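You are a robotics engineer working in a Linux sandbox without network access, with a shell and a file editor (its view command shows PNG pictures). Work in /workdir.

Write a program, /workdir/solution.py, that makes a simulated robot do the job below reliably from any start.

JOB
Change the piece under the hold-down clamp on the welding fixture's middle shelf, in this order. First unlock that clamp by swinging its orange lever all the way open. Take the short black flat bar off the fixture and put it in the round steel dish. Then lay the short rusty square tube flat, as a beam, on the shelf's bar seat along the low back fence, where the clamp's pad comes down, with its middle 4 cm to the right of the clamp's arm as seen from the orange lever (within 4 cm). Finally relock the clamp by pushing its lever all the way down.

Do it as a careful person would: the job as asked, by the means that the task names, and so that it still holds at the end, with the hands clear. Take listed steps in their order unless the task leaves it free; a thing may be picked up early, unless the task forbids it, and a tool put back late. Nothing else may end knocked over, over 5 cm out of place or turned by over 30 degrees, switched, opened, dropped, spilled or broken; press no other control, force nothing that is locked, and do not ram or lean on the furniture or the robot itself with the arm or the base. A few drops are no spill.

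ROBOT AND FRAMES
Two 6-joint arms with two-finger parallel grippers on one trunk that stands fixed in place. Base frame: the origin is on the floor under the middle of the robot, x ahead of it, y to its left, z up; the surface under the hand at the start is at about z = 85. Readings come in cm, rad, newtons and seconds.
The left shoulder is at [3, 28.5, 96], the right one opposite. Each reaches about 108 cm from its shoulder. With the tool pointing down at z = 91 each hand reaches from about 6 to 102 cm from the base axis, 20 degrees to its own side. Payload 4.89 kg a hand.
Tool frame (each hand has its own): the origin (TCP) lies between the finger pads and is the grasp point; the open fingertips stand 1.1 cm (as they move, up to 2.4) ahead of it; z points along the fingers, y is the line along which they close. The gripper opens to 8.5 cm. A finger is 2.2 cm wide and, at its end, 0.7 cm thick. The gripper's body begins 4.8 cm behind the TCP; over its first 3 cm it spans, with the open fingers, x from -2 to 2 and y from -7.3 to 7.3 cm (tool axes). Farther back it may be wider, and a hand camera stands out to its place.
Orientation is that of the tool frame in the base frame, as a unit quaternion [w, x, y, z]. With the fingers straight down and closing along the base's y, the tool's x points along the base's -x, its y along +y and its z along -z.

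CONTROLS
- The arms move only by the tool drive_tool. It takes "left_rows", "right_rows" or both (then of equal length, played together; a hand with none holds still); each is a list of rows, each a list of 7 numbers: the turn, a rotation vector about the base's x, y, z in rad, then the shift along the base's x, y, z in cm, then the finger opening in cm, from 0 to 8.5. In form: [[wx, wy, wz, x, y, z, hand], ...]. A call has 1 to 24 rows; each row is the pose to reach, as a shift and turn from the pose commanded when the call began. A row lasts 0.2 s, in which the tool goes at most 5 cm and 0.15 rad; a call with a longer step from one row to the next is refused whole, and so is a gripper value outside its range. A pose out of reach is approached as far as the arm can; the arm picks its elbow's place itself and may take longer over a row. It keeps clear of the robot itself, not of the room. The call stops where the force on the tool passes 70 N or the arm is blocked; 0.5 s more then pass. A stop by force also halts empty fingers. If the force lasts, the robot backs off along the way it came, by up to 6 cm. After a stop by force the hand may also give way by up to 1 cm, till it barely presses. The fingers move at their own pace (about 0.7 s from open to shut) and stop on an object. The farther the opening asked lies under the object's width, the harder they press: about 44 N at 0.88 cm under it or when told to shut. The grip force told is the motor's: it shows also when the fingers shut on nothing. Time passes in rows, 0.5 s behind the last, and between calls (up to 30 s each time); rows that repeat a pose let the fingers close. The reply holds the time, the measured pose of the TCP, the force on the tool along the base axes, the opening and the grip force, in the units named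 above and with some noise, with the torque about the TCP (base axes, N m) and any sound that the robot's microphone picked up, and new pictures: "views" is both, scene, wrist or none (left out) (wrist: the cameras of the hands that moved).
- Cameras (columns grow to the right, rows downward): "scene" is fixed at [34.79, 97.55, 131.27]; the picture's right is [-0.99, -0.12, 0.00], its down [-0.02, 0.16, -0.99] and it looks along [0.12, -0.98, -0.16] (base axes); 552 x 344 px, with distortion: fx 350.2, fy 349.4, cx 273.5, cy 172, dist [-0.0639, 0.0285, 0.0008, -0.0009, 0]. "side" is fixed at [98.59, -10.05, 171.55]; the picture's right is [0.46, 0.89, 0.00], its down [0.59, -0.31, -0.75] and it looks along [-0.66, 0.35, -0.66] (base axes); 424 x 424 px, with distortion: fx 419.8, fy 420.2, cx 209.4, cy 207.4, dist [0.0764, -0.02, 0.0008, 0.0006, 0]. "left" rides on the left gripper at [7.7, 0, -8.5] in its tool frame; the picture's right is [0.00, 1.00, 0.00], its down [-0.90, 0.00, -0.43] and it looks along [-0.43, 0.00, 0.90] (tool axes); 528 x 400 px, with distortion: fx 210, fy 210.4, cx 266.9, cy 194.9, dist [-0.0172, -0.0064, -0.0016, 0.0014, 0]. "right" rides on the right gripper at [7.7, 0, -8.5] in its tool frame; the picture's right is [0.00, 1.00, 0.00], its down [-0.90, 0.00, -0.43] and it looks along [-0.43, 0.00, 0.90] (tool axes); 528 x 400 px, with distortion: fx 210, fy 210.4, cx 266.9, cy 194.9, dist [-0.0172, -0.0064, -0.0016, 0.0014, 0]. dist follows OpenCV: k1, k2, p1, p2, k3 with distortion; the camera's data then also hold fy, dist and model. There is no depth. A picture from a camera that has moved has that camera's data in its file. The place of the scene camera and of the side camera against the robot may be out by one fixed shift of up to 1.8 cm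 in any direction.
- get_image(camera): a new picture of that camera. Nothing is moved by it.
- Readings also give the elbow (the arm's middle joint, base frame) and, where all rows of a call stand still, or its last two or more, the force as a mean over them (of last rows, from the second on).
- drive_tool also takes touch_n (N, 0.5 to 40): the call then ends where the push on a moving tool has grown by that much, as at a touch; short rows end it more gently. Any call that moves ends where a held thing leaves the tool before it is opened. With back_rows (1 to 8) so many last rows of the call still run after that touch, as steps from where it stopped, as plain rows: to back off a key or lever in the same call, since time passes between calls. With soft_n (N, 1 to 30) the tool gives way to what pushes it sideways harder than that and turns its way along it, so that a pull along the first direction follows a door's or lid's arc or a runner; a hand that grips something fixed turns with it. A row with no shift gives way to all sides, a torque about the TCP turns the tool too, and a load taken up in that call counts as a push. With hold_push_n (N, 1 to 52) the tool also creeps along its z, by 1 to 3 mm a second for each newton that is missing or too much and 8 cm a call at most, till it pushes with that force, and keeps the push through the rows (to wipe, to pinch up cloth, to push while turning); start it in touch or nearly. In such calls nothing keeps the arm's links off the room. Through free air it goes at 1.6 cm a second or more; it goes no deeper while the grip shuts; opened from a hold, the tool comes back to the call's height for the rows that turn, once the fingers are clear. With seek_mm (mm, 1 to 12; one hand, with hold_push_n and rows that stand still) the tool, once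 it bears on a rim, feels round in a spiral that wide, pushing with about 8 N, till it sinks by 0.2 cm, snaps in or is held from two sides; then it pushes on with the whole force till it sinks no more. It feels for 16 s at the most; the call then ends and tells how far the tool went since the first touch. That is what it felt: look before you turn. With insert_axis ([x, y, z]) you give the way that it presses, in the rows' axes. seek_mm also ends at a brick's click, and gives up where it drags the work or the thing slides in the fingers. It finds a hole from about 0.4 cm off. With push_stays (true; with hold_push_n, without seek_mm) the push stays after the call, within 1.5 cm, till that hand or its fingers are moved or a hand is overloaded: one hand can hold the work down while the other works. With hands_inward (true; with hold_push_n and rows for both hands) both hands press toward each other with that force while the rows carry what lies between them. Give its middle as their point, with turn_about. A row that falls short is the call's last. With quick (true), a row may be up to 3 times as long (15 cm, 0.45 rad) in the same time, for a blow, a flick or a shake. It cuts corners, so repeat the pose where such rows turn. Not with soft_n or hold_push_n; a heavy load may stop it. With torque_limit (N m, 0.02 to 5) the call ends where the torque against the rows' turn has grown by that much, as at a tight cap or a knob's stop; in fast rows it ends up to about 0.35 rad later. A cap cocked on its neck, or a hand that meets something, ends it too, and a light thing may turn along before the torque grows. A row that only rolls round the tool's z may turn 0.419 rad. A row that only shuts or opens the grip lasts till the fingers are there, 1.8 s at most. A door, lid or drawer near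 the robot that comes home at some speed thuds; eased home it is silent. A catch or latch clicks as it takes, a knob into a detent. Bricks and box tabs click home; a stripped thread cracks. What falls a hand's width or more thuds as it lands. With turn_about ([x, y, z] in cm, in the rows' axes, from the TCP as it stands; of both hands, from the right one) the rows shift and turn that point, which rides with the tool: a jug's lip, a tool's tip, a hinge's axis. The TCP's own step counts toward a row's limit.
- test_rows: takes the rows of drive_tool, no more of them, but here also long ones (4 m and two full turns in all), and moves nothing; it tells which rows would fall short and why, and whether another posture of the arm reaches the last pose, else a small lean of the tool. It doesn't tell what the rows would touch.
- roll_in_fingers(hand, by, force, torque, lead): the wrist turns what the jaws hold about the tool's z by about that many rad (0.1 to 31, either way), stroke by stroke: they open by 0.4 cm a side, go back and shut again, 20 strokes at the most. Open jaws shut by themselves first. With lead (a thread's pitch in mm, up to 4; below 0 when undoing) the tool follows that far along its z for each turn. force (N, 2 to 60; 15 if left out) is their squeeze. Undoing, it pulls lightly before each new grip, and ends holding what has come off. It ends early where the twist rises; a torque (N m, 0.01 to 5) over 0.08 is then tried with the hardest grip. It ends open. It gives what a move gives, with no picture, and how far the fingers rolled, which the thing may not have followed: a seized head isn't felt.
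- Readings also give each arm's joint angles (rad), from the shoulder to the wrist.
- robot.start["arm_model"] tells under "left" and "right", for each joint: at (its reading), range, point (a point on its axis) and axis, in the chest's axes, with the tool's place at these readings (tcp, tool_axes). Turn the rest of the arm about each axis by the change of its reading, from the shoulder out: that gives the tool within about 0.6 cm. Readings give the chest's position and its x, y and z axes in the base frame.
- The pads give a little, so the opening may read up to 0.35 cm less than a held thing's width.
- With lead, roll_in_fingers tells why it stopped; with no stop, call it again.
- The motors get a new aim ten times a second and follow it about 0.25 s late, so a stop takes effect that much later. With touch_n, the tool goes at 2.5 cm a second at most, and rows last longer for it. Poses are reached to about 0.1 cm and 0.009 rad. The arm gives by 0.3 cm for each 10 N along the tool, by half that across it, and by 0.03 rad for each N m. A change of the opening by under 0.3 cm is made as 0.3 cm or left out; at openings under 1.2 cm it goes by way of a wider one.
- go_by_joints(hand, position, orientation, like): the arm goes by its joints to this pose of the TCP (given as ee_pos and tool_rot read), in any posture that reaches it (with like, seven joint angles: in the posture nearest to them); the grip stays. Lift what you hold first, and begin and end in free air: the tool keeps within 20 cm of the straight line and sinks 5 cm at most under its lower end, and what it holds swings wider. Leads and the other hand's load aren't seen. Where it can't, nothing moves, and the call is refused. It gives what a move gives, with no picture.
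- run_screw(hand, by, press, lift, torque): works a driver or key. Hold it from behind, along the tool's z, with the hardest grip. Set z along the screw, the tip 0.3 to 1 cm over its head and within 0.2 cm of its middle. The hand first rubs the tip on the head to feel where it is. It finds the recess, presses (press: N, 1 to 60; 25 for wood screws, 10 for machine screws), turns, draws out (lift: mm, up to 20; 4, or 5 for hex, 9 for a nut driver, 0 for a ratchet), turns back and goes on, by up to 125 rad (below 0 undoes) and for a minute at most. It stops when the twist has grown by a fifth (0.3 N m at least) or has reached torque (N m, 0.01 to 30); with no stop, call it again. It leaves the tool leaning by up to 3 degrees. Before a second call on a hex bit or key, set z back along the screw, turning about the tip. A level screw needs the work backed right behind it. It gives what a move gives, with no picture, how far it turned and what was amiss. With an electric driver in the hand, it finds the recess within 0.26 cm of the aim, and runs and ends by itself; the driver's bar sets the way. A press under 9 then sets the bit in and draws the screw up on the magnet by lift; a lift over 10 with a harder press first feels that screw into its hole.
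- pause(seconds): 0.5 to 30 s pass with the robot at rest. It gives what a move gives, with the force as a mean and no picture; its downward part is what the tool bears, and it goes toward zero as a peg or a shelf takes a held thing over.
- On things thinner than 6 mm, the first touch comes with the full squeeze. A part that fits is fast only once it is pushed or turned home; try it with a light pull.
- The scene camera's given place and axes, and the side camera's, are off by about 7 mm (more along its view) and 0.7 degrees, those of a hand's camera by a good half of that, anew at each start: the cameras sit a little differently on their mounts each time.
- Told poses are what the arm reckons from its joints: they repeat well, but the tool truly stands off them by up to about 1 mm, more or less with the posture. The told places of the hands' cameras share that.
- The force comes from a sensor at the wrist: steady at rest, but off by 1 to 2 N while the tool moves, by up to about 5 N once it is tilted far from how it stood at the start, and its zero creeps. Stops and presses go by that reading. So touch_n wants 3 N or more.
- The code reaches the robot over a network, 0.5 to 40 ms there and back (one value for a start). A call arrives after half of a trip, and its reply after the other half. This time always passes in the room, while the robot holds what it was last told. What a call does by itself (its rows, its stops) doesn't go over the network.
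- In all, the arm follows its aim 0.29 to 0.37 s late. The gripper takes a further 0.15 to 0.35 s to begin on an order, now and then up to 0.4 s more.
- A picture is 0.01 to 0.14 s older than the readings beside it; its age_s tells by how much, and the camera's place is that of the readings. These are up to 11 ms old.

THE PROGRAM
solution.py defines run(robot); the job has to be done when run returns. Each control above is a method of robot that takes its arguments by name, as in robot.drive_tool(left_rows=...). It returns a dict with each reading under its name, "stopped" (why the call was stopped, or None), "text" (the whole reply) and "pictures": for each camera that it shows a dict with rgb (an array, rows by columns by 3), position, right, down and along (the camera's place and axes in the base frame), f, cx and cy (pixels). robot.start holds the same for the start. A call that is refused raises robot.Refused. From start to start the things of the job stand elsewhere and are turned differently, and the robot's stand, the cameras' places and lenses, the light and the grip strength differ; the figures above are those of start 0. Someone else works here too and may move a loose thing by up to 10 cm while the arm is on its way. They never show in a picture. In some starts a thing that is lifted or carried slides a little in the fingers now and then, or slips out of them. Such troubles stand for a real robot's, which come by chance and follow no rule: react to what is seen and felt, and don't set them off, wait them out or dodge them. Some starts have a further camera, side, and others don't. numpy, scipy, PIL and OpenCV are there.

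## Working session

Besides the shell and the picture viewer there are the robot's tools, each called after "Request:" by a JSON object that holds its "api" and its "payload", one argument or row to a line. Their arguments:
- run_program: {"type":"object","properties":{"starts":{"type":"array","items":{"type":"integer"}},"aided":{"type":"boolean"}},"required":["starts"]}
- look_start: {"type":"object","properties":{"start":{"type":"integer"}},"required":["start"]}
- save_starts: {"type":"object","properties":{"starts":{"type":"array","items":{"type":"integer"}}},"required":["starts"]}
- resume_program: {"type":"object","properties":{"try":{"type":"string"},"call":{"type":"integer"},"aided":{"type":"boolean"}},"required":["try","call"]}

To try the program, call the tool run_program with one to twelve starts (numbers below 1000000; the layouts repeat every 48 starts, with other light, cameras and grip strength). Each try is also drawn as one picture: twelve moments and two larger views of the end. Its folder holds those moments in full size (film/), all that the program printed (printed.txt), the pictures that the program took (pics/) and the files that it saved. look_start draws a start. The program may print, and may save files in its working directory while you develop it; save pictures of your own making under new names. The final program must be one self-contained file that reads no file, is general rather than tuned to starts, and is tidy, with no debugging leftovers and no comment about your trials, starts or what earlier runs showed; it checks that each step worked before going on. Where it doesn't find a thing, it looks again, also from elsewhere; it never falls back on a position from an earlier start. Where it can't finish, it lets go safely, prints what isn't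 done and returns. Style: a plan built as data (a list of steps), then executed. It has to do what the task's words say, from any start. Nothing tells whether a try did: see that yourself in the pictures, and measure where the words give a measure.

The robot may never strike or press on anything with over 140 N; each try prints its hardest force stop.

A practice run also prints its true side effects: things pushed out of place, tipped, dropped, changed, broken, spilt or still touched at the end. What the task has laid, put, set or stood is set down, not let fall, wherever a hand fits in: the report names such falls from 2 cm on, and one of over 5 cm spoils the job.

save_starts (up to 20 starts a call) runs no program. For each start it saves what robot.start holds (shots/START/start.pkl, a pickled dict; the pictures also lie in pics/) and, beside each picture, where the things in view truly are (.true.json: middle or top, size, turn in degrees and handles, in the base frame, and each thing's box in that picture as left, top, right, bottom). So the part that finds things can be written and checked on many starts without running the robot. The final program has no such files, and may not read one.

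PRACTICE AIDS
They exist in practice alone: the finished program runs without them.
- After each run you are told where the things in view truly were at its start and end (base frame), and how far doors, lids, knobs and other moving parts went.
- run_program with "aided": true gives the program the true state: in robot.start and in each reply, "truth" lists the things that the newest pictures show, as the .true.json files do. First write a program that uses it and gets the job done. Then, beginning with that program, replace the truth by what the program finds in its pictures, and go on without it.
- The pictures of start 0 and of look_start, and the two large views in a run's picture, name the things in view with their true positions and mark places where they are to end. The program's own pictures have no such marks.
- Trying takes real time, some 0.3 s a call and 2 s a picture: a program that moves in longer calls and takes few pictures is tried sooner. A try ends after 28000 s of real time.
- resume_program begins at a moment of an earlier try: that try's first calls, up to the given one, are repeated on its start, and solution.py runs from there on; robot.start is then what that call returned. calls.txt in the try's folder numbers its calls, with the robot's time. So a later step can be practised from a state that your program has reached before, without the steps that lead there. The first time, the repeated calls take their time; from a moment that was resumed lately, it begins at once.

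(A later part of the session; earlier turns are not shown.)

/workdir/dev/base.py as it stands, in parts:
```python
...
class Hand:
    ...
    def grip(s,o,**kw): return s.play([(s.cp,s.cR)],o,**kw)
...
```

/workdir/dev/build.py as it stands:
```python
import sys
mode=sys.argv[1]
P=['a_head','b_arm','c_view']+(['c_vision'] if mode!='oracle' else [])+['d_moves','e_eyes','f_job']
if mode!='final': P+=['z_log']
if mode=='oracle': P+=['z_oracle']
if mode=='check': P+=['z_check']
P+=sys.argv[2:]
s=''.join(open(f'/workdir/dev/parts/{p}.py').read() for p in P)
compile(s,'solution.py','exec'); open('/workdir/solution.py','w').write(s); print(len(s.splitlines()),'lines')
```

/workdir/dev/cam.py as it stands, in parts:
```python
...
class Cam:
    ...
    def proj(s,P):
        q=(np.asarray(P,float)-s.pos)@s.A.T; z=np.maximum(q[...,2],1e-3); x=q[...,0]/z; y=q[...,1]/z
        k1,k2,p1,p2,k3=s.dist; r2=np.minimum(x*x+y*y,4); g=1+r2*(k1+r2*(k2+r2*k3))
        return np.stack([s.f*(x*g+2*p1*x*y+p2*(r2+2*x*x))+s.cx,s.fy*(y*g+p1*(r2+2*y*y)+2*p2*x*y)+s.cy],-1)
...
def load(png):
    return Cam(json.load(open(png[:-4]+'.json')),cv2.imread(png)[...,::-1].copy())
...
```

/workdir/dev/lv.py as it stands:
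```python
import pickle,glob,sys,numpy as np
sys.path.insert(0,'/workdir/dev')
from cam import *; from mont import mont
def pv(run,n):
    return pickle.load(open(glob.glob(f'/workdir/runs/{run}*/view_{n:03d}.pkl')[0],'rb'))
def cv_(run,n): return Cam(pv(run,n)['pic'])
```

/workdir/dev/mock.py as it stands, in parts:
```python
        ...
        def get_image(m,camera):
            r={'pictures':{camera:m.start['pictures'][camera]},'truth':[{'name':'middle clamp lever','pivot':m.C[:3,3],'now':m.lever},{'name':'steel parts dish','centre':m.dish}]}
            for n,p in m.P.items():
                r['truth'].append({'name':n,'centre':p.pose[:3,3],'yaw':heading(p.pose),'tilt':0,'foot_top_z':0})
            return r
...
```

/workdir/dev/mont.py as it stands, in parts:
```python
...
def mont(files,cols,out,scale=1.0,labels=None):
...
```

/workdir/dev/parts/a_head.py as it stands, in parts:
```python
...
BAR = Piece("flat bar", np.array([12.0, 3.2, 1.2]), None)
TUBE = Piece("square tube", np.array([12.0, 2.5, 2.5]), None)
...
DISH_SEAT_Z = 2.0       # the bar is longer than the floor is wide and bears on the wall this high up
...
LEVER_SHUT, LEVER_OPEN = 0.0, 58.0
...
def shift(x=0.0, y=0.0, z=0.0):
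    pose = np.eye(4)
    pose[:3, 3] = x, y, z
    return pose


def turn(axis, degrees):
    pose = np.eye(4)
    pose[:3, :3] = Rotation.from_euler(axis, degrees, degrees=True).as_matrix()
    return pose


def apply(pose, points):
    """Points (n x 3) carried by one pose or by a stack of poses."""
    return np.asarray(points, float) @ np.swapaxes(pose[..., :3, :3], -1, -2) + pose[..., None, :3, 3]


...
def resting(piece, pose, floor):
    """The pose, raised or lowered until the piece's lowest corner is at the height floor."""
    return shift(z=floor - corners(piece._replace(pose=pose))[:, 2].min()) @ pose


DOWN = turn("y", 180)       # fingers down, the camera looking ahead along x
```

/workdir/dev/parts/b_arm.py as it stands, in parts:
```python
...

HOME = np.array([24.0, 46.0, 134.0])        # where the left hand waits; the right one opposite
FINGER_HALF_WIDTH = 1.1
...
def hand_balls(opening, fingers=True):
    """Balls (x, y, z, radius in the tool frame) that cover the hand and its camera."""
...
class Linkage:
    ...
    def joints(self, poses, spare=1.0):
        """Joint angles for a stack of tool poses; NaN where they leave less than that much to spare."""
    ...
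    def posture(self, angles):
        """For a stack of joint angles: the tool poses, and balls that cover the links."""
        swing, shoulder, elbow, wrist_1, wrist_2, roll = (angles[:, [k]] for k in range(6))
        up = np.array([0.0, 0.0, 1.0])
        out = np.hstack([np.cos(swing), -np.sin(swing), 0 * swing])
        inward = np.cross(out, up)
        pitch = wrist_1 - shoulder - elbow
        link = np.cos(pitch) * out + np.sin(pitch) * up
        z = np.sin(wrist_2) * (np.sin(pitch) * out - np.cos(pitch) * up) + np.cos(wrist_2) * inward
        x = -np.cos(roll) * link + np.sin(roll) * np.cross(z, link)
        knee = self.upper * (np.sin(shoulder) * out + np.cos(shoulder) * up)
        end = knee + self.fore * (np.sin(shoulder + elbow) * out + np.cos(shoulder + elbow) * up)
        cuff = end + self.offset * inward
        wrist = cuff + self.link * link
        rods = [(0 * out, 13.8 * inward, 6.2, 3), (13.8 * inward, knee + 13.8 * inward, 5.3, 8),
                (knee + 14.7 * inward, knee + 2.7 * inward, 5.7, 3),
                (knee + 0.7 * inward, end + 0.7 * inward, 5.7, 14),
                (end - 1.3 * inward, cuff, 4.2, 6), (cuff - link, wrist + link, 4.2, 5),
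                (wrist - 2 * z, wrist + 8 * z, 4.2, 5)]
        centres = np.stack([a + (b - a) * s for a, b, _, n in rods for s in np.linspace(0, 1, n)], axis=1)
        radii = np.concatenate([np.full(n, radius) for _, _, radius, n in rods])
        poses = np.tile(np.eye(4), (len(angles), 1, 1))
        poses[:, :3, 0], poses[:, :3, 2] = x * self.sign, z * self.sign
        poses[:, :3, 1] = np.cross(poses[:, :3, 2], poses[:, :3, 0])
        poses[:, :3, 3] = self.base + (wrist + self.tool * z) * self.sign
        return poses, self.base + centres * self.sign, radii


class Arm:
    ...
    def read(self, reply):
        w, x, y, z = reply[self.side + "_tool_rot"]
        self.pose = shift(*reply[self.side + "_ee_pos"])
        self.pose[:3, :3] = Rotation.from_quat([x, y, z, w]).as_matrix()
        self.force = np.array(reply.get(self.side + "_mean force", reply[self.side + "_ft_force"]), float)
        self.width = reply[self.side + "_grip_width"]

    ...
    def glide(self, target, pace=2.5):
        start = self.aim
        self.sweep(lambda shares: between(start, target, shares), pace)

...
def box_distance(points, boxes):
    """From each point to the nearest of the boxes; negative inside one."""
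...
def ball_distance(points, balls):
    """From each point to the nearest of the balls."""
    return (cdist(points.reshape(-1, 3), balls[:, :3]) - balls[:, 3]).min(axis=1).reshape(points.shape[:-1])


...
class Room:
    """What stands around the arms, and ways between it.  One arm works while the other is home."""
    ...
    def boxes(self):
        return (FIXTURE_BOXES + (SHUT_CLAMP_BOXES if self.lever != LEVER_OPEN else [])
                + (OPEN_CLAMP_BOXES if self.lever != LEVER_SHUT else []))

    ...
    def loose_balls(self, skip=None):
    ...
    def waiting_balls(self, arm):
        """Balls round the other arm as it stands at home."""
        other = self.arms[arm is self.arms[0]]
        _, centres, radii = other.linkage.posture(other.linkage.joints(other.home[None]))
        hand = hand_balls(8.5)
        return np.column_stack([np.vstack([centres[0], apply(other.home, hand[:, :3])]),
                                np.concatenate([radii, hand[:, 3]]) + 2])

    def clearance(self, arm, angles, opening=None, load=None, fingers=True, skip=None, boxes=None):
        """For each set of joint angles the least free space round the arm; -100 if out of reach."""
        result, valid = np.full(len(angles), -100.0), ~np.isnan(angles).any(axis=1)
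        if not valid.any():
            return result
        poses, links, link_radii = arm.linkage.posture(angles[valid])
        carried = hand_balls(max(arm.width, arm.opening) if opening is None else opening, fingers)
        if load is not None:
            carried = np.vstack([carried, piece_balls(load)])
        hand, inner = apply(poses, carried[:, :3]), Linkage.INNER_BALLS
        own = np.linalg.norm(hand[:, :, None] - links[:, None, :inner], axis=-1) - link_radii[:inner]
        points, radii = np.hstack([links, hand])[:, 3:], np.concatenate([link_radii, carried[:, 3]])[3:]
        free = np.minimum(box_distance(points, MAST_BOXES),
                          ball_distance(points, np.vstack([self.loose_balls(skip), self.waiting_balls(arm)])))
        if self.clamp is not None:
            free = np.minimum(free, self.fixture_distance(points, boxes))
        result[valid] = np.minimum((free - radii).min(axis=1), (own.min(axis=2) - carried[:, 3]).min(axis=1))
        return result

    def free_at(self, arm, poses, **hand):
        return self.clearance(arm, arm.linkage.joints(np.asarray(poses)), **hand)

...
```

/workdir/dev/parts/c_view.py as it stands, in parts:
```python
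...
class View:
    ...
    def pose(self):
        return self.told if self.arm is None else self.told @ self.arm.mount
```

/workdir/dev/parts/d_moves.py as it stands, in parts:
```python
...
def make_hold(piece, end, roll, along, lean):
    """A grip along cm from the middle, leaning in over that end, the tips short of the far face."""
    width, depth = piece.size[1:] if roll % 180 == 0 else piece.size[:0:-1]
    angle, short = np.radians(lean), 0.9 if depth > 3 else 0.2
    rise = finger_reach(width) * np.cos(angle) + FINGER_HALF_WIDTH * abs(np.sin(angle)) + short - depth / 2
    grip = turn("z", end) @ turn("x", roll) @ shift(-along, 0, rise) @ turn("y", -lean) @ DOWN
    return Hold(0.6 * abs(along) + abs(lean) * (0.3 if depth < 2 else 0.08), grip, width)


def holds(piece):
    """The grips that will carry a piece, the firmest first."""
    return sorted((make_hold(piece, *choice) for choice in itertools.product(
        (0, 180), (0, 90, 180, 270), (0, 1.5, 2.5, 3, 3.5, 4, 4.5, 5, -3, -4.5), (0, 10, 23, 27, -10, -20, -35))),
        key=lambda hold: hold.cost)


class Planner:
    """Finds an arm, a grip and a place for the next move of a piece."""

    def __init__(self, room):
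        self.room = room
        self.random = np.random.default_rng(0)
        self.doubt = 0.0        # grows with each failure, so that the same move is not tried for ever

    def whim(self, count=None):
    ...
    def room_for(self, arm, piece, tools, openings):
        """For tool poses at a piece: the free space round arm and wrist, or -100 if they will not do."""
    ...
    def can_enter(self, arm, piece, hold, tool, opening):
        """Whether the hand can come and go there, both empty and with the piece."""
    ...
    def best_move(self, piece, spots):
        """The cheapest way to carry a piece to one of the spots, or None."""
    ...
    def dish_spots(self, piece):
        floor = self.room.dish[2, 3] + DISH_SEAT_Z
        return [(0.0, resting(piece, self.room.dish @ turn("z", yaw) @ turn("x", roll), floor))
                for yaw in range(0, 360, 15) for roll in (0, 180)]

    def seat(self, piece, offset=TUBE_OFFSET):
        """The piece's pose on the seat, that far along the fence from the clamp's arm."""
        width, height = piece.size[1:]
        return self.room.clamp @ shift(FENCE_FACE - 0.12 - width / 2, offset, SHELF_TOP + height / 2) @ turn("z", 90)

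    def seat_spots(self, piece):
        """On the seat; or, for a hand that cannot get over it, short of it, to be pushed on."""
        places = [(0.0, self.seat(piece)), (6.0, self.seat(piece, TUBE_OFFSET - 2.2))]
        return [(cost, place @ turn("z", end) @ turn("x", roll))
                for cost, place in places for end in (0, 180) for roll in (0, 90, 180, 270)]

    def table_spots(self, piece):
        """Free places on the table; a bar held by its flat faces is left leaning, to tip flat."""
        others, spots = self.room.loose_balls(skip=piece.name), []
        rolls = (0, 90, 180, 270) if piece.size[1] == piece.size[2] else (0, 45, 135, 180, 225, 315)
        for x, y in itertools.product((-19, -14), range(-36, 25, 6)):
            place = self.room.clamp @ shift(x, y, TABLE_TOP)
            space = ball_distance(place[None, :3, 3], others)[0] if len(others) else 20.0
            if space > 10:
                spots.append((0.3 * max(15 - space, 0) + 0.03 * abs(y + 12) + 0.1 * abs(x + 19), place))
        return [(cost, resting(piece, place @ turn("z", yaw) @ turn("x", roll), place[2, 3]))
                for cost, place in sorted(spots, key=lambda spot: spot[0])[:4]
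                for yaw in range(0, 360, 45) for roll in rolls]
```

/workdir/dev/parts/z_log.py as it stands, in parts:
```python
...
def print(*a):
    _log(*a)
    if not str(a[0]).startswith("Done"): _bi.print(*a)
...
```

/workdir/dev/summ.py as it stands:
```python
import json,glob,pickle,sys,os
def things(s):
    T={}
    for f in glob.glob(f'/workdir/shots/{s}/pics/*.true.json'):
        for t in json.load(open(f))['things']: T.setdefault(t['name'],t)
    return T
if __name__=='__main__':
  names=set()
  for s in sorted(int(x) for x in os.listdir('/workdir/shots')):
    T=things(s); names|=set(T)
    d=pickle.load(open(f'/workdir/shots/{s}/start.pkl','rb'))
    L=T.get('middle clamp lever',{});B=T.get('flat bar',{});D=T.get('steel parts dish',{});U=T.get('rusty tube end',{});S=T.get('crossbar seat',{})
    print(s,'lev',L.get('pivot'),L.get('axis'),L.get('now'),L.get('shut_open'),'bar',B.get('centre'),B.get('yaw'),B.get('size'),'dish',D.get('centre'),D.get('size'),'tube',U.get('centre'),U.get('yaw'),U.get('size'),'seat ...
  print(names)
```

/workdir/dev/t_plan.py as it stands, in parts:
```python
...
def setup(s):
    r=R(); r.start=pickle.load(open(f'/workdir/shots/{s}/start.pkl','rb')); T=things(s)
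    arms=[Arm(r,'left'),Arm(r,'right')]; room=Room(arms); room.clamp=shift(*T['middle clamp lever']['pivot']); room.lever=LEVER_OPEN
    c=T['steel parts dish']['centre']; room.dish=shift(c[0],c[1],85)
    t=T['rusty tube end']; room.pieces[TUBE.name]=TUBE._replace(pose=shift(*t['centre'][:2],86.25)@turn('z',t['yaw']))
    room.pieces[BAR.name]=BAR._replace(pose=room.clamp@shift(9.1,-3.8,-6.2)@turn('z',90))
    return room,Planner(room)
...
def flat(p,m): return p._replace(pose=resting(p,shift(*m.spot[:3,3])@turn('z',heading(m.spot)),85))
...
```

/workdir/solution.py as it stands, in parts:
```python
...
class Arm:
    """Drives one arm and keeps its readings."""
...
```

```bash
cd /workdir; grep -A9 "PUSH" /tmp/mock_3_0.txt | head -14 | cut -c1-150; head -24 /tmp/mock_8_0.txt | cut -c1-150; cat > /tmp/dbg.py <<'E'
import sys; sys.path.insert(0,'/workdir/dev')
from t_plan import *
np.set_printoptions(precision=2,suppress=True,linewidth=200)
room,P=setup(8); a=room.arms[1]; room.clamp=None;room.dish=None;room.pieces={}
for a in room.arms:
  print(a.pose[:3,3], room.free_at(a,np.array([a.pose,a.home])), a.linkage.joints(np.array([a.pose,a.home])))
room,P=setup(8)
for a in room.arms: print(room.free_at(a,np.array([a.pose,a.home])))
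for s in (3,5,13,18,6):
  room,P=setup(s); bar=room.pieces[BAR.name]
  for y in (-6.3,-6.6,-6.9,-7.2):
    b=bar._replace(pose=room.clamp@shift(9.1,y,-6.2)@turn('z',90)); ch=holds(b); tools=np.array([b.pose@h.grip for h in ch]); i=np.flatnonzero([h.width==1.2 for h in ch])
    f=P.room_for(room.arms[0],b,tools[i],(1.2,3.4)); print(s,y,[(round(abs(ch[k].grip[0,3]),1),round(x,1)) for k,x in zip(i[f>0],f[f>0].tolist())])
E
python /tmp/dbg.py
```

```text
    PUSH flat bar [ 9.1 -3.8 -6.2] -2.8 ('left', 'z', array([ 0.48, -0.84, -0.26]), 'x', array([ 0.13, -0.22,  0.97]))
    route [[-1, -5, 12], [-1, -4, 14], [-4, 2, 19], [-15, 10, 8], [6, 12, -3]]
    travel [34] left at [ 5.5  11.83 -3.11] err [0. 0. 0.] F [0. 0. 0.] w 0.0 z [ 0.48 -0.84 -0.26] clk 60.40000000000026
    feel False [35] left at [ 8.4   6.81 -4.67] err [0. 0. 0.] F [0. 0. 0.] w 0.0
    feel False [36] left at [ 8.4   2.01 -4.67] err [0. 0. 0.] F [0. 0. 0.] w 0.0
    feel False [37] left at [ 8.4   3.21 -4.67] err [0. 0. 0.] F [0. 0. 0.] w 0.0
    feel False [38] left at [ 5.5   8.23 -3.11] err [0. 0. 0.] F [0. 0. 0.] w 0.0
    route [[6, 8, -3], [-3, 10, 3], [-33, -8, 15], [2, -6, 7]]
    travel [41] left at [ 1.76 -6.14  6.52] err [0. 0. 0.] F [0. 0. 0.] w 8.5 z [ 0.5   0.   -0.87] clk 82.70000000000053
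    look [42]
    look [1]
    look [2]
    lever None
    true square tube None
    true flat bar None
Done: find the fixture.
Trying to unlock the middle clamp: no camera can be taken to where it should look.
Trying to unlock the middle clamp: no camera can be taken to where it should look.
Trying to unlock the middle clamp: no camera can be taken to where it should look.
Trying to unlock the middle clamp: no camera can be taken to where it should look.
Trying to unlock the middle clamp: no camera can be taken to where it should look.
    travel [5] left at [-25.9  22.2  14.9] err [0. 0. 0.] F [0. 0. 0.] w 8.5 z [ 0.  0. -1.] clk 2.0999999999999996
While withdrawing: there is no free way for the right arm.
While withdrawing: there is no free way for the right arm.
While withdrawing: there is no free way for the right arm.
Not done: unlock the middle clamp; put the flat bar in the dish; lay the tube on the bar seat; relock the middle clamp; take the hands away.
clock 2.0999999999999996 calls 5 cpu 2.0
[ 34.06  32.94 136.42] [8.96 2.5 ] [[-0.16 -0.34  1.23  0.89  1.57 -0.16]
 [-1.03 -0.63  1.41  0.78  1.57 -1.03]]
[ 38.72  -1.59 136.51] [9.37 2.5 ] [[ 0.63  0.2   0.74  0.94  1.57  0.63]
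 [-1.03 -0.63  1.41  0.78  1.57 -1.03]]
[5.68 2.5 ]
[ 5.68 -0.36]
3 -6.3 [(np.float64(5.0), 1.1), (np.float64(4.5), 1.3), (np.float64(5.0), 1.8)]
3 -6.6 [(np.float64(4.5), 0.9), (np.float64(5.0), 1.4), (np.float64(4.5), 1.6), (np.float64(5.0), 2.0)]
3 -6.9 [(np.float64(4.0), 0.7), (np.float64(4.5), 1.2), (np.float64(4.0), 1.4), (np.float64(5.0), 1.7), (np.float64(4.5), 1.8)]
3 -7.2 [(np.float64(4.0), 1.0), (np.float64(4.5), 1.5), (np.float64(4.0), 1.7), (np.float64(5.0), 2.0), (np.float64(4.5), 2.1)]
5 -6.3 [(np.float64(5.0), 1.1), (np.float64(4.5), 1.3), (np.float64(5.0), 1.8)]
5 -6.6 [(np.float64(4.5), 0.9), (np.float64(5.0), 1.4), (np.float64(4.5), 1.6), (np.float64(5.0), 2.0)]
5 -6.9 [(np.float64(4.0), 0.7), (np.float64(4.5), 1.2), (np.float64(4.0), 1.4), (np.float64(5.0), 1.7), (np.float64(4.5), 1.8), (np.float64(5.0), 2.3)]
5 -7.2 [(np.float64(4.0), 1.0), (np.float64(4.5), 1.5), (np.float64(4.0), 1.7), (np.float64(5.0), 2.0), (np.float64(4.5), 2.1), (np.float64(5.0), 2.2)]
13 -6.3 [(np.float64(5.0), 1.1), (np.float64(4.5), 1.3), (np.float64(5.0), 1.8)]
13 -6.6 [(np.float64(4.5), 0.9), (np.float64(5.0), 1.4), (np.float64(4.5), 1.6), (np.float64(5.0), 1.8)]
13 -6.9 [(np.float64(4.0), 0.7), (np.float64(4.5), 1.2), (np.float64(4.0), 1.4), (np.float64(5.0), 1.7), (np.float64(4.5), 1.8), (np.float64(5.0), 1.8)]
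13 -7.2 [(np.float64(4.0), 1.0), (np.float64(4.5), 1.5), (np.float64(4.0), 1.7), (np.float64(5.0), 2.0), (np.float64(4.5), 1.8), (np.float64(5.0), 1.7)]
18 -6.3 [(np.float64(5.0), 1.1), (np.float64(4.5), 1.3), (np.float64(5.0), 1.8)]
18 -6.6 [(np.float64(4.5), 0.9), (np.float64(5.0), 1.4), (np.float64(4.5), 1.6), (np.float64(5.0), 2.0)]
18 -6.9 [(np.float64(4.0), 0.7), (np.float64(4.5), 1.2), (np.float64(4.0), 1.4), (np.float64(5.0), 1.7), (np.float64(4.5), 1.8), (np.float64(5.0), 2.3)]
18 -7.2 [(np.float64(4.0), 1.0), (np.float64(4.5), 1.5), (np.float64(4.0), 1.7), (np.float64(5.0), 2.0), (np.float64(4.5), 2.1), (np.float64(5.0), 2.6)]
6 -6.3 [(np.float64(5.0), 1.1), (np.float64(4.5), 1.3), (np.float64(5.0), 1.8)]
6 -6.6 [(np.float64(4.5), 0.9), (np.float64(5.0), 1.4), (np.float64(4.5), 1.6), (np.float64(5.0), 2.0)]
6 -6.9 [(np.float64(4.0), 0.7), (np.float64(4.5), 1.2), (np.float64(4.0), 1.4), (np.float64(5.0), 1.7), (np.float64(4.5), 1.8), (np.float64(5.0), 2.3)]
6 -7.2 [(np.float64(4.0), 1.0), (np.float64(4.5), 1.5), (np.float64(4.0), 1.7), (np.float64(5.0), 2.0), (np.float64(4.5), 2.1), (np.float64(5.0), 2.6)]
```

```bash
cd /workdir; sed -i 's/(own.min(axis=2) - carried\[:, 3\]).min(axis=1))/(own.min(axis=2) - carried[:, 3]).min(axis=1) + 1.7)/' dev/parts/b_arm.py; cat > /tmp/dbg.py <<'E'
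import sys; sys.path.insert(0,'/workdir/dev')
from t_plan import *
np.set_printoptions(precision=2,suppress=True,linewidth=200)
def why(room,a,pose,opening=8.5):
    q=a.linkage.joints(pose[None]); 
    if np.isnan(q).any(): return 'unreach'
    p,c,r=a.linkage.posture(q); h=hand_balls(opening); pts=np.vstack([c[0],apply(pose,h[:,:3])]); r=np.r_[r,h[:,3]]; l=apply(np.linalg.inv(room.clamp),pts)
    D=np.array([box_distance(l,[b])-r for b in room.boxes()]); D[:,:3]=99; i,j=np.unravel_index(D.argmin(),D.shape)
    return f'box {i} ball {j} {D.min():.1f} {l[j]} loose {(ball_distance(pts,room.loose_balls())-r)[3:].min():.1f} other {(ball_distance(pts,room.waiting_balls(a))-r).min():.1f}'
room,P=setup(8); a=room.arms[1]; print(why(room,a,a.home), room.dish[:3,3])
room,P=setup(3); a=room.arms[0]; bar=room.pieces[BAR.name]; b=bar._replace(pose=room.clamp@shift(9.1,-6.6,-6.2)@turn('z',90)); ch=holds(b); tools=np.array([b.pose@h.grip for h in ch]); i=np.flatnonzero([h.width==1.2 for h in ch])
f=P.room_for(room.arms[0],b,tools[i],(1.2,3.4)); h=ch[i[f>0][1]]; print(P.can_enter(a,b,h,b.pose@h.grip,3.4))
for c,sp in P.table_spots(b)[:48]:
    if (sp@h.grip)[2,2]<-.3: print(why(room,a,sp@h.grip,2.2))
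E
python /tmp/dbg.py
```

```text
box 16 ball 3 -0.4 [-32.05 -58.72 -23.12] loose 9.1 other 12.7 [ 32.7 -20.9  85. ]
True
box 0 ball 82 -0.0 [-23.91  24.83 -33.77] loose 17.8 other 37.7
box 0 ball 64 -0.0 [-23.91  23.17 -33.77] loose 12.8 other 27.7
box 0 ball 82 -0.0 [-23.06  21.11 -33.77] loose 14.2 other 35.7
box 0 ball 64 -0.0 [-21.89  19.94 -33.77] loose 5.3 other 28.1
box 0 ball 82 -0.0 [-19.83  19.09 -33.77] loose 8.3 other 29.3
box 0 ball 64 -0.0 [-18.17  19.09 -33.77] loose 2.1 other 35.1
box 0 ball 82 -0.0 [-16.11  19.94 -33.77] loose 3.0 other 27.7
box 7 ball 40 -4.5 [  2.98  25.81 -15.72] loose 11.7 other 39.6
box 0 ball 82 -0.0 [-14.09  23.17 -33.77] loose 6.9 other 33.5
box 0 ball 64 -0.0 [-14.09  24.83 -33.77] loose 15.3 other 40.7
box 7 ball 40 -4.5 [  2.98  22.19 -15.72] loose 15.3 other 39.0
unreach
box 7 ball 41 -0.2 [ -3.81  37.29 -17.35] loose 20.3 other 40.5
box 0 ball 64 -0.0 [-19.83  28.91 -33.77] loose 20.4 other 39.1
box 0 ball 82 -0.0 [-21.89  28.06 -33.77] loose 20.0 other 40.4
box 0 ball 64 -0.0 [-23.06  26.89 -33.77] loose 19.8 other 34.4
```

```bash
cd /workdir; cat > /tmp/dbg2.py <<'E'
import sys; sys.path.insert(0,'/workdir/dev')
from t_plan import *
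np.set_printoptions(precision=2,suppress=True,linewidth=200)
for s in (8,17,0):
    room,P=setup(s); a=room.arms[1]; print(room.clamp[:3,3], a.linkage.base, a.linkage.posture(a.linkage.joints(a.home[None]))[1][0,:5])
    print([(t['name'],t['centre'],t['size']) for t in things(s).values() if 'plate' in t['name']])
E
python /tmp/dbg2.py; grep -h "held\|true flat" runs/012_start3/log.txt | head -12; grep -h "held" runs/012_start{11,29,47}/log.txt | grep nominal
```

```text
[ 49.9  23.8 119.1] [  6.   -42.    95.98] [[  6.   -42.    95.98]
 [ 11.92 -38.46  95.98]
 [ 17.85 -34.92  95.98]
 [ 17.85 -34.92  95.98]
 [ 16.02 -31.86 100.9 ]]
[('foot plate', [60.9, -2.6, 104.8], [10.0, 10.0, 0.6])]
[ 49.9  23.8 119.1] [  6.01 -42.01  96.01] [[  6.01 -42.01  96.01]
 [ 11.93 -38.47  96.01]
 [ 17.86 -34.93  96.01]
 [ 17.86 -34.93  96.01]
 [ 16.03 -31.87 100.92]]
[('foot plate', [60.9, -2.6, 104.8], [10.0, 10.0, 0.6])]
[ 54.9  18.8 119.1] [  5.99 -42.01  95.99] [[  5.99 -42.01  95.99]
 [ 11.91 -38.47  95.99]
 [ 17.83 -34.92  95.99]
 [ 17.83 -34.92  95.99]
 [ 16.   -31.86 100.9 ]]
[('foot plate', [65.9, -7.6, 104.8], [10.0, 10.0, 0.6])]
    true flat bar (array([ 9.1, -3.8, -6.2]), -90.0, 0)
    true flat bar (array([ 9.1, -3.8, -6.2]), -90.0, 0)
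    true flat bar (array([ 9.2, -6.7, -6.2]), -90.0, 0)
    held [-3.36 -0.01  3.53] nominal [-3.37  0.    3.57] yaw -45.0 tilt 60 [94.0, 97.5]
    true flat bar (array([-19.5,  23.4, -33.5]), -43.0, 0)
    true flat bar (array([-19.5,  23.4, -33.5]), -43.0, 0)
    held [0.01 0.01 1.95] nominal [ 0.   -0.    1.93] yaw -75.0 tilt 1 [96.0, 97.2]
    true flat bar (array([-19.5, -23. , -31.8]), -75.0, 1)
    held [-3.5  -0.    3.25] nominal [-3.53 -0.    3.21] yaw -90.0 tilt 90 [114.8, 117.4]
    held [-3.49 -0.05  1.91] nominal [-3.5  -0.    1.93] yaw -75.0 tilt 0 [96.0, 97.3]
    held [-3.76  0.02  0.83] nominal [-3.71  0.    0.86] yaw -90.0 tilt 10 [114.3, 117.2]
    held [-5.28  0.05  2.15] nominal [-5.   -0.    1.93] yaw -61.0 tilt 3 [95.4, 97.3]
    held [-3.56 -0.02  1.87] nominal [-3.5  -0.    1.93] yaw -1.0 tilt 0 [96.0, 97.3]
    held [-3.   -0.03  1.4 ] nominal [-3.    0.    1.34] yaw 90.0 tilt 100 [114.3, 117.2]
```

```bash
cd /workdir; python - <<'E'
p='dev/parts/b_arm.py'; s=open(p).read()
s=s.replace("HOME = np.array([24.0, 46.0, 134.0])","HOME = np.array([33.0, 48.0, 134.0])")
open(p,'w').write(s)
p='dev/parts/d_moves.py'; s=open(p).read()
s=s.replace("0.9 if depth > 3 else 0.2","1.3 if depth > 3 else 0.2")
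s=s.replace('''class Planner:''','''def ways_to_lie(piece, place, yaws):
    """Spots (cost, pose) for a piece on a place; a bar may be left leaning on a long edge, to tip flat."""
    width, height = piece.size[1:]
    poses = [(0.0, shift(z=height / 2))]
    if width > height:
        poses += [(1.0, shift(y=-side * width / 2) @ turn("x", side * 50) @ shift(0, side * width / 2, height / 2))
                  for side in (-1, 1)]
    return [(cost, place @ turn("z", yaw) @ pose @ turn("x", roll))
            for cost, pose in poses for yaw in yaws for roll in range(0, 360, 180 if width > height else 90)]


class Planner:''')
a=s.index("        floor = self.room.dish[2, 3]"); b=s.index("    def seat(")
s=s[:a]+'''        return ways_to_lie(piece, self.room.dish @ shift(z=DISH_SEAT_Z), range(0, 360, 15))

'''+s[b:]
s=s.replace('''        """Free places on the table; a bar held by its flat faces is left leaning, to tip flat."""
''','''        """Free places on the table."""
''')
s=s.replace('''        rolls = (0, 90, 180, 270) if piece.size[1] == piece.size[2] else (0, 45, 135, 180, 225, 315)
''','')
a=s.index("        return [(cost, resting(piece, place @ turn(\"z\", yaw)")
s=s[:a]+'''        return [(cost + more, pose) for cost, place in sorted(spots, key=lambda spot: spot[0])[:4]
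                for more, pose in ways_to_lie(piece, place, range(0, 360, 45))]
'''
s=s.replace('''        return [(cost, place @ turn("z", end) @ turn("x", roll))
                for cost, place in places for end in (0, 180) for roll in (0, 90, 180, 270)]
''','''        return [(cost, pose) for cost, place in places
                for _, pose in ways_to_lie(piece, place @ shift(z=-piece.size[2] / 2), (0, 180))]
''')
open(p,'w').write(s)
E
export OMP_NUM_THREADS=1 OPENBLAS_NUM_THREADS=1; time timeout 550 python dev/mock.py none 0 3 8 13 5 18 6 40 32 | cut -c1-250; grep -h "PUSH\|LIFT" /tmp/mock_{3,13,5,18}_0.txt | cut -c1-170
```

```text
ok   3 0 px85,14 None [] [] clock 320.5999999999921 calls 145 cpu 11.8
ok   8 0 px50,24 None [] [] clock 187.0999999999983 calls 95 cpu 5.8
FAIL 13 0 px70,9 None ['short'] ['14x no hand can take the square tube where it lies.', '1x lay the tube on the bar seat; relock the middle clamp; take the hands away.'] clock 187.79999999999836 calls 107 cpu 194.9
ok   5 0 px75,14 None [] [] clock 289.09999999999377 calls 140 cpu 9.8
ok   18 0 px80,29 None [] [] clock 302.999999999993 calls 139 cpu 10.1
ok   6 0 px80,19 None [] [] clock 307.1999999999929 calls 141 cpu 10.3
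ok   40 0 px85,14 None [] [] clock 308.0999999999927 calls 140 cpu 11.3
ok   32 0 px50,19 None [] [] clock 187.9999999999983 calls 96 cpu 5.8
    PUSH flat bar [ 9.1 -3.8 -6.2] -2.8 ('left', 'z', array([ 0.48, -0.84, -0.26]), 'x', array([ 0.13, -0.22,  0.97]))
    LIFT flat bar [ 9.1 -6.1 -6.2] left grip [-5.    2.37 -0.  ] z [ 0.39 -0.92  0.  ] spot [-17.97  24.   -32.49]
    LIFT flat bar [-17.97  24.   -33.5 ] left grip [0.   0.   1.93] z [ 0.  0. -1.] spot [-19.5 -23.  -31.5]
    LIFT square tube [-14.5    0.9  -32.85] left grip [ 4.5  -0.    1.58] z [-0.39  0.   -0.92] spot [10.48 -6.2  -5.55]
    PUSH square tube [10.62 -6.2  -5.55] 2.2 ('right', 'z', array([ 0.43,  0.75, -0.5 ]), 'x', array([-0.87,  0.5 , -0.  ]))
    PUSH flat bar [ 9.1 -3.8 -6.2] -2.8 ('left', 'z', array([ 0.48, -0.84, -0.26]), 'x', array([ 0.13, -0.22,  0.97]))
    LIFT flat bar [ 9.1 -6.1 -6.2] left grip [-5.    2.37 -0.  ] z [ 0.39 -0.92  0.  ] spot [-19.    25.03 -32.49]
    LIFT flat bar [-19.    25.03 -33.5 ] left grip [ 0.   -0.   -1.93] z [0. 0. 1.] spot [-20.  -18.1 -31.5]
    PUSH flat bar [ 9.1 -3.8 -6.2] -2.8 ('left', 'z', array([ 0.48, -0.84, -0.26]), 'x', array([ 0.13, -0.22,  0.97]))
    LIFT flat bar [ 9.1 -6.1 -6.2] left grip [-5.    2.37 -0.  ] z [ 0.39 -0.92  0.  ] spot [-18.27 -12.73 -32.49]
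    LIFT flat bar [-18.27 -12.73 -33.5 ] left grip [-3.    0.    1.93] z [ 0.  0. -1.] spot [-16.4 -45.8 -31.5]
    LIFT square tube [-16.8    5.7  -32.85] left grip [ 5.   -0.    1.58] z [-0.39  0.   -0.92] spot [10.48 -6.2  -5.55]
    PUSH square tube [10.62 -6.2  -5.55] 2.2 ('left', 'z', array([ 0.66,  0.56, -0.5 ]), 'x', array([ 0.64, -0.77,  0.  ]))
    PUSH flat bar [ 9.1 -3.8 -6.2] -2.8 ('left', 'z', array([ 0.43, -0.75, -0.5 ]), 'x', array([ 0.87,  0.5 , -0.  ]))
    LIFT flat bar [ 9.1 -6.6 -6.2] left grip [-4.5   2.37 -0.  ] z [ 0.39 -0.92  0.  ] spot [-17.97  18.   -32.49]
    LIFT flat bar [-17.97  18.   -33.5 ] left grip [0.   0.   1.93] z [ 0.  0. -1.] spot [-21.2 -43.5 -31.5]
    LIFT square tube [-19.8   -7.   -32.85] left grip [-4.5   0.    1.58] z [ 0.39  0.   -0.92] spot [10.48 -6.2  -5.55]
    PUSH square tube [10.62 -6.2  -5.55] 2.2 ('left', 'z', array([ 0.66,  0.56, -0.5 ]), 'x', array([ 0.64, -0.77,  0.  ]))
real	3m22.563s
user	4m17.862s
sys	0m2.615s
```

```bash
cd /workdir; cat > dev/parts/z_x.py <<'E'

def run(robot):
    L, R = Arm(robot, "left"), Arm(robot, "right"); room = Room([L, R]); _ROOM.append(room); room.clamp = shift(84.9, 13.8, 119.1); room.lever = LEVER_OPEN
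    _bi.print(robot.start["right_joint angles"], R.linkage.joints(R.pose[None]), robot.start["right_elbow"], robot.start["text"][:600])
    R.opening = 0.0
    for n in ("scene", "side"):
        try: _pk.dump(robot.get_image(camera=n)["pictures"][n], open(n + ".pkl", "wb"))
        except Exception as e: _bi.print(e)
    L.glide(shift(50, 25, 135) @ DOWN)
    L.glide(shift(68, 0, 128) @ turn("x", -35) @ DOWN)
    _pk.dump(robot.get_image(camera="left")["pictures"]["left"], open("left.pkl", "wb"))
    _pk.dump(R.linkage.posture(R.linkage.joints(R.pose[None])), open("post.pkl", "wb"))
E
python dev/build.py oracle z_x
```

```text
1240 lines
```

Request:
{"api": "resume_program", "payload": {
  "try": "012_start3",
  "call": 141
}}

```text
start 3: the program ran to its end; ended at 404 s after 6 calls; force stops 0; side effects: fixture is still touched; scrap end is still touched; picture: runs/013_start3/film.png
truly, at the start (base frame, cm): middle clamp lever middle [77.8, 13.8, 116.8], turned to -0.0 degrees (shut 0.0, open 58.0); flat bar middle [94.0, 10.0, 112.9], turned -90.0 degrees; steel parts dish middle [65.4, -9.2, 87.1], turned 141.0 degrees; rusty tube end middle [70.4, 14.7, 86.3], turned 80.0 degrees; crossbar seat top [95.4, 15.1, 112.3], turned -90.0 degrees
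truly, at the end (base frame, cm): middle clamp lever middle [79.1, 13.8, 123.8], turned to 57.2 degrees (shut 0.0, open 58.0); flat bar middle [65.4, -9.2, 87.3], turned -75.0 degrees; steel parts dish middle [65.4, -9.2, 87.1], turned 141.0 degrees; rusty tube end middle [95.4, 7.8, 113.6], turned -90.0 degrees; crossbar seat top [95.4, 15.1, 112.3], turned -90.0 degrees; foot plate middle [95.9, -12.6, 104.8], turned -90.0 degrees; middle clamp bar middle [87.3, 13.8, 122.4], turned to 77.6 degrees (shut -1.0, open 82.0); welding fixture middle [93.7, 14.8, 115.6], turned -90.0 degrees; right push clamp plunger middle [96.1, -15.6, 133.5], slid to 0.0 (shut -0.1, open 1.4); knurled table bolt middle [87.5, -2.5, 86.2], turned -90.0 degrees; right clamp bar middle [91.3, -16.0, 138.7], turned to -0.0 degrees (shut -1.0, open 82.0); right push clamp lever middle [94.7, -23.6, 133.5], turned to 0.0 degrees (shut 0.0, open 98.0); torch trigger middle [119.2, -1.5, 86.8], slid to -0.0 (shut 0.0, open 0.5); welding torch middle [118.6, 2.2, 86.8], turned -144.0 degrees; right clamp lever middle [92.9, -29.5, 138.7], turned to 0.0 degrees (shut 0.0, open 58.0); gas nozzle middle [116.6, 20.2, 86.8], turned -144.0 degrees
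truly, parts that move: middle clamp lever turns from 0 (shut) to 58 (open) degrees: -0 at the start, -0 to 57.9 on the way, 57.2 at the end; middle clamp bar turns from -1 (shut) to 82 (open) degrees: -0 at the start, -0 to 79.5 on the way, 77.6 at the end; right clamp bar turns from -1 (shut) to 82 (open) degrees: 0 at the start, 0 to 0 on the way, -0 at the end; right push clamp plunger slides from -1 (shut) to 14 (open) mm: 0 at the start, 0 to 0 on the way, 0 at the end; right push clamp lever turns from 0 (shut) to 98 (open) degrees: 0 at the start, 0 to 0 on the way, 0 at the end; right clamp lever turns from 0 (shut) to 58 (open) degrees: -0 at the start, -0 to -0 on the way, 0 at the end; left clamp bar turns from -1 (shut) to 82 (open) degrees: 0 at the start, 0 to 0 on the way, -0 at the end; left push clamp lever turns from 0 (shut) to 98 (open) degrees: 98 at the start, 98 to 98 on the way, 98 at the end
[0.269, 1.033, 0.0, 0.911, 3.513, 1.368, -1.574] [[ 0.27  1.03  0.91  3.51  1.37 -1.57]] [41.0, -31.59, 117.68] clock: 391.4
left_ee_pos: [23.76, 45.79, 134.12]
left_tool_rot: [-0.001, -0.001, 1.0, 0.003]
left_ft_force: [-1.0, -0.3, -0.7]
left_torque: [0.03, -0.17, 0.01]
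left_grip_width: 8.52
left_finger_force: 0.0
left_joint angles: [-1.021, -0.627, 0.0, 1.41, 0.784, 1.576, -1.019]
left_elbow: [-6.39, 20.4, 130.4]
right_ee_pos: [94.23, 1.15, 113.56]
right_tool_rot: [-0.603, 0.603, -0.369, 0.37]
right_ft_force: [-7.8, 5.5, 0.1]
right_torque: [-0.07, -0.15, -1.04]
right_grip_width: 2.52
right_finger_force: 29.0
right_joint angles: [0.269, 1.033, 0.0, 0.911, 3.513, 1.368, -1.574]
right_elbow: [41.0, -31.5
```

```bash
cd /workdir; cat > /tmp/dbg2.py <<'E'
import sys; sys.path.insert(0,'/workdir/dev')
from lv import *; import os
d=glob.glob('/workdir/runs/013*')[0]; _,c,r=pickle.load(open(d+'/post.pkl','rb')); ims=[]
for n in ('scene','left'):
    cam=Cam(pickle.load(open(f'{d}/{n}.pkl','rb'))); im=cv2.resize((255*(cam.rgb[...,::-1]/255.)**.7).astype(np.uint8),None,fx=1.8,fy=1.8,interpolation=cv2.INTER_CUBIC)
    for k in (24,27,28,33,34,38):
        p=c[0,k]; uv=cam.proj(p)*1.8; cv2.circle(im,tuple(int(x) for x in uv),int(1.8*cam.f*4.2/((p-cam.pos)@cam.A[2])),(0,255,0),1)
    ims.append(im)
mont(ims,2,'/workdir/dev/m1.png')
E
python /tmp/dbg2.py
```

```text
(no output)
```

View /workdir/dev/m1.png

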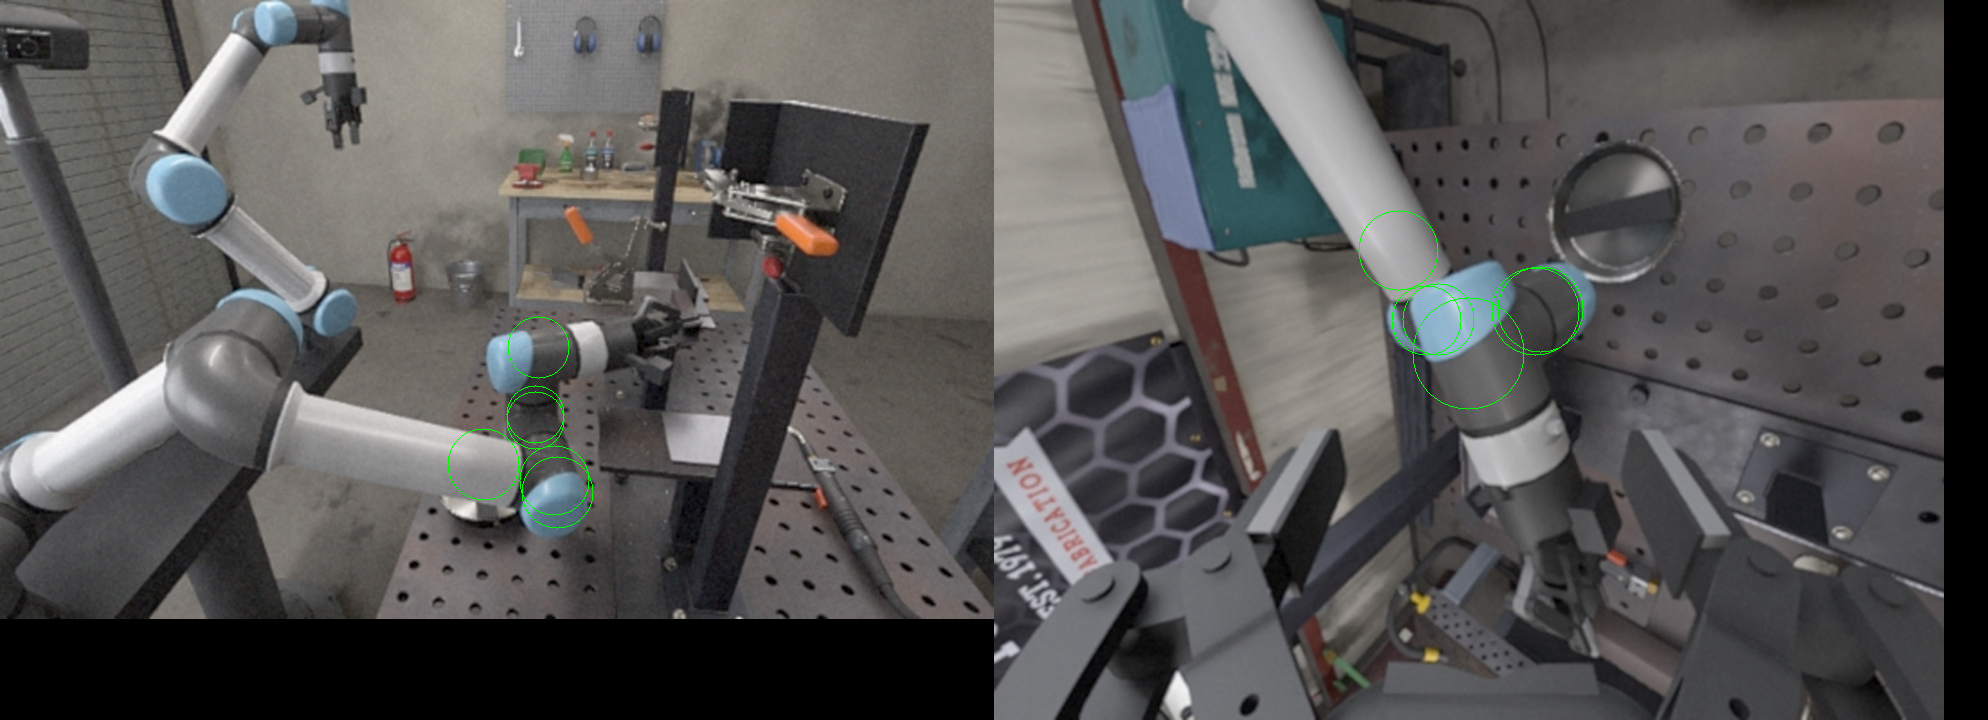

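```bash
cd /workdir; python - <<'E'
p='dev/parts/b_arm.py'; s=open(p).read()
s=s.replace("(knee + 0.7 * inward, end + 0.7 * inward, 5.7, 14),","(knee + 0.7 * inward, end + 0.09 * (end - knee) + 0.7 * inward, 4.0, 14),")
s=s.replace(".min(axis=1) + 1.7)",".min(axis=1) + 1.0)")
open(p,'w').write(s)
E
cat > /tmp/dbg.py <<'E'
import sys; sys.path.insert(0,'/workdir/dev')
from t_plan import *
np.set_printoptions(precision=2,suppress=True,linewidth=200)
def why(room,a,pose,opening=8.5,links=False):
    q=a.linkage.joints(pose[None]); 
    if np.isnan(q).any(): return 'unreach'
    p,c,r=a.linkage.posture(q); h=hand_balls(opening); pts=np.vstack([c[0],apply(pose,h[:,:3])]); r=np.r_[r,h[:,3]]; l=apply(np.linalg.inv(room.clamp),pts)
    D=np.array([box_distance(l,[b])-r for b in room.boxes()]); D[:,:3]=99
    if links: D[:,44:]=99
    i,j=np.unravel_index(D.argmin(),D.shape)
    return f'box {i} ball {j} {D.min():.1f} {l[j]} dish {(ball_distance(pts,room.loose_balls(skip=BAR.name))-r)[3:].min():.1f} ball {(ball_distance(pts,room.loose_balls(skip=BAR.name))-r).argmin()}'
if __name__=='__main__':
  room,P=setup(3); a=room.arms[1]; print(why(room,a,a.linkage.posture(np.array([[.269,1.033,.911,3.513,1.368,-1.574]]))[0][0],2.5,True))
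  for s in (13,5,3):
    room,P=setup(s); del room.pieces[BAR.name]; t=room.pieces[TUBE.name]; m=P.best_move(t,P.seat_spots(t)); print(s,m and why(room,m.arm,m.spot@m.hold.grip,2.5,True))
  room,P=setup(3); a=room.arms[0]; h=make_hold(BAR,0,90,4.5,23)
  for c,sp in P.dish_spots(BAR)[48::4]:
    if (sp@h.grip)[2,2]<-.3: print(why(room,a,sp@h.grip,2.2))
  for c,sp in P.dish_spots(BAR)[49::4]:
    if (sp@h.grip)[2,2]<-.3: print(why(room,a,sp@h.grip,2.2))
E
python /tmp/dbg.py
```

```text
box 6 ball 27 -1.2 [ -5.54 -34.84 -16.91] dish 9.0 ball 34
13 box 2 ball 25 3.1 [ -8.17  -8.23 -14.39] dish 9.1 ball 34
5 box 2 ball 28 3.6 [ -5.9   -7.5  -15.54] dish 16.0 ball 28
3 box 2 ball 28 3.6 [ -6.71  -7.06 -15.55] dish 9.1 ball 34
box 0 ball 64 2.4 [-23.91 -23.16 -31.33] dish -0.2 ball 53
unreach
unreach
unreach
unreach
unreach
unreach
box 0 ball 64 2.4 [-15.75 -20.66 -31.33] dish -0.2 ball 53
box 0 ball 64 2.4 [-17.43 -19.1  -31.33] dish -0.2 ball 53
box 0 ball 64 2.4 [-19.66 -18.59 -31.33] dish -0.2 ball 53
box 0 ball 64 2.4 [-21.84 -19.25 -31.33] dish -0.2 ball 53
box 0 ball 64 2.4 [-23.4  -20.93 -31.33] dish -0.2 ball 53
box 0 ball 82 2.4 [-23.91 -22.84 -31.33] dish -0.2 ball 71
box 0 ball 82 2.4 [-23.4  -25.07 -31.33] dish -0.2 ball 71
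box 0 ball 82 2.4 [-21.84 -26.75 -31.33] dish -0.2 ball 71
box 0 ball 82 2.4 [-19.66 -27.41 -31.33] dish -0.2 ball 71
unreach
unreach
unreach
unreach
unreach
box 2 ball 27 -3.9 [-5.65  4.56 -6.9 ] dish -0.2 ball 71
box 0 ball 82 2.4 [-21.57 -19.1  -31.33] dish -0.2 ball 71
box 0 ball 82 2.4 [-23.25 -20.66 -31.33] dish -0.2 ball 71
```

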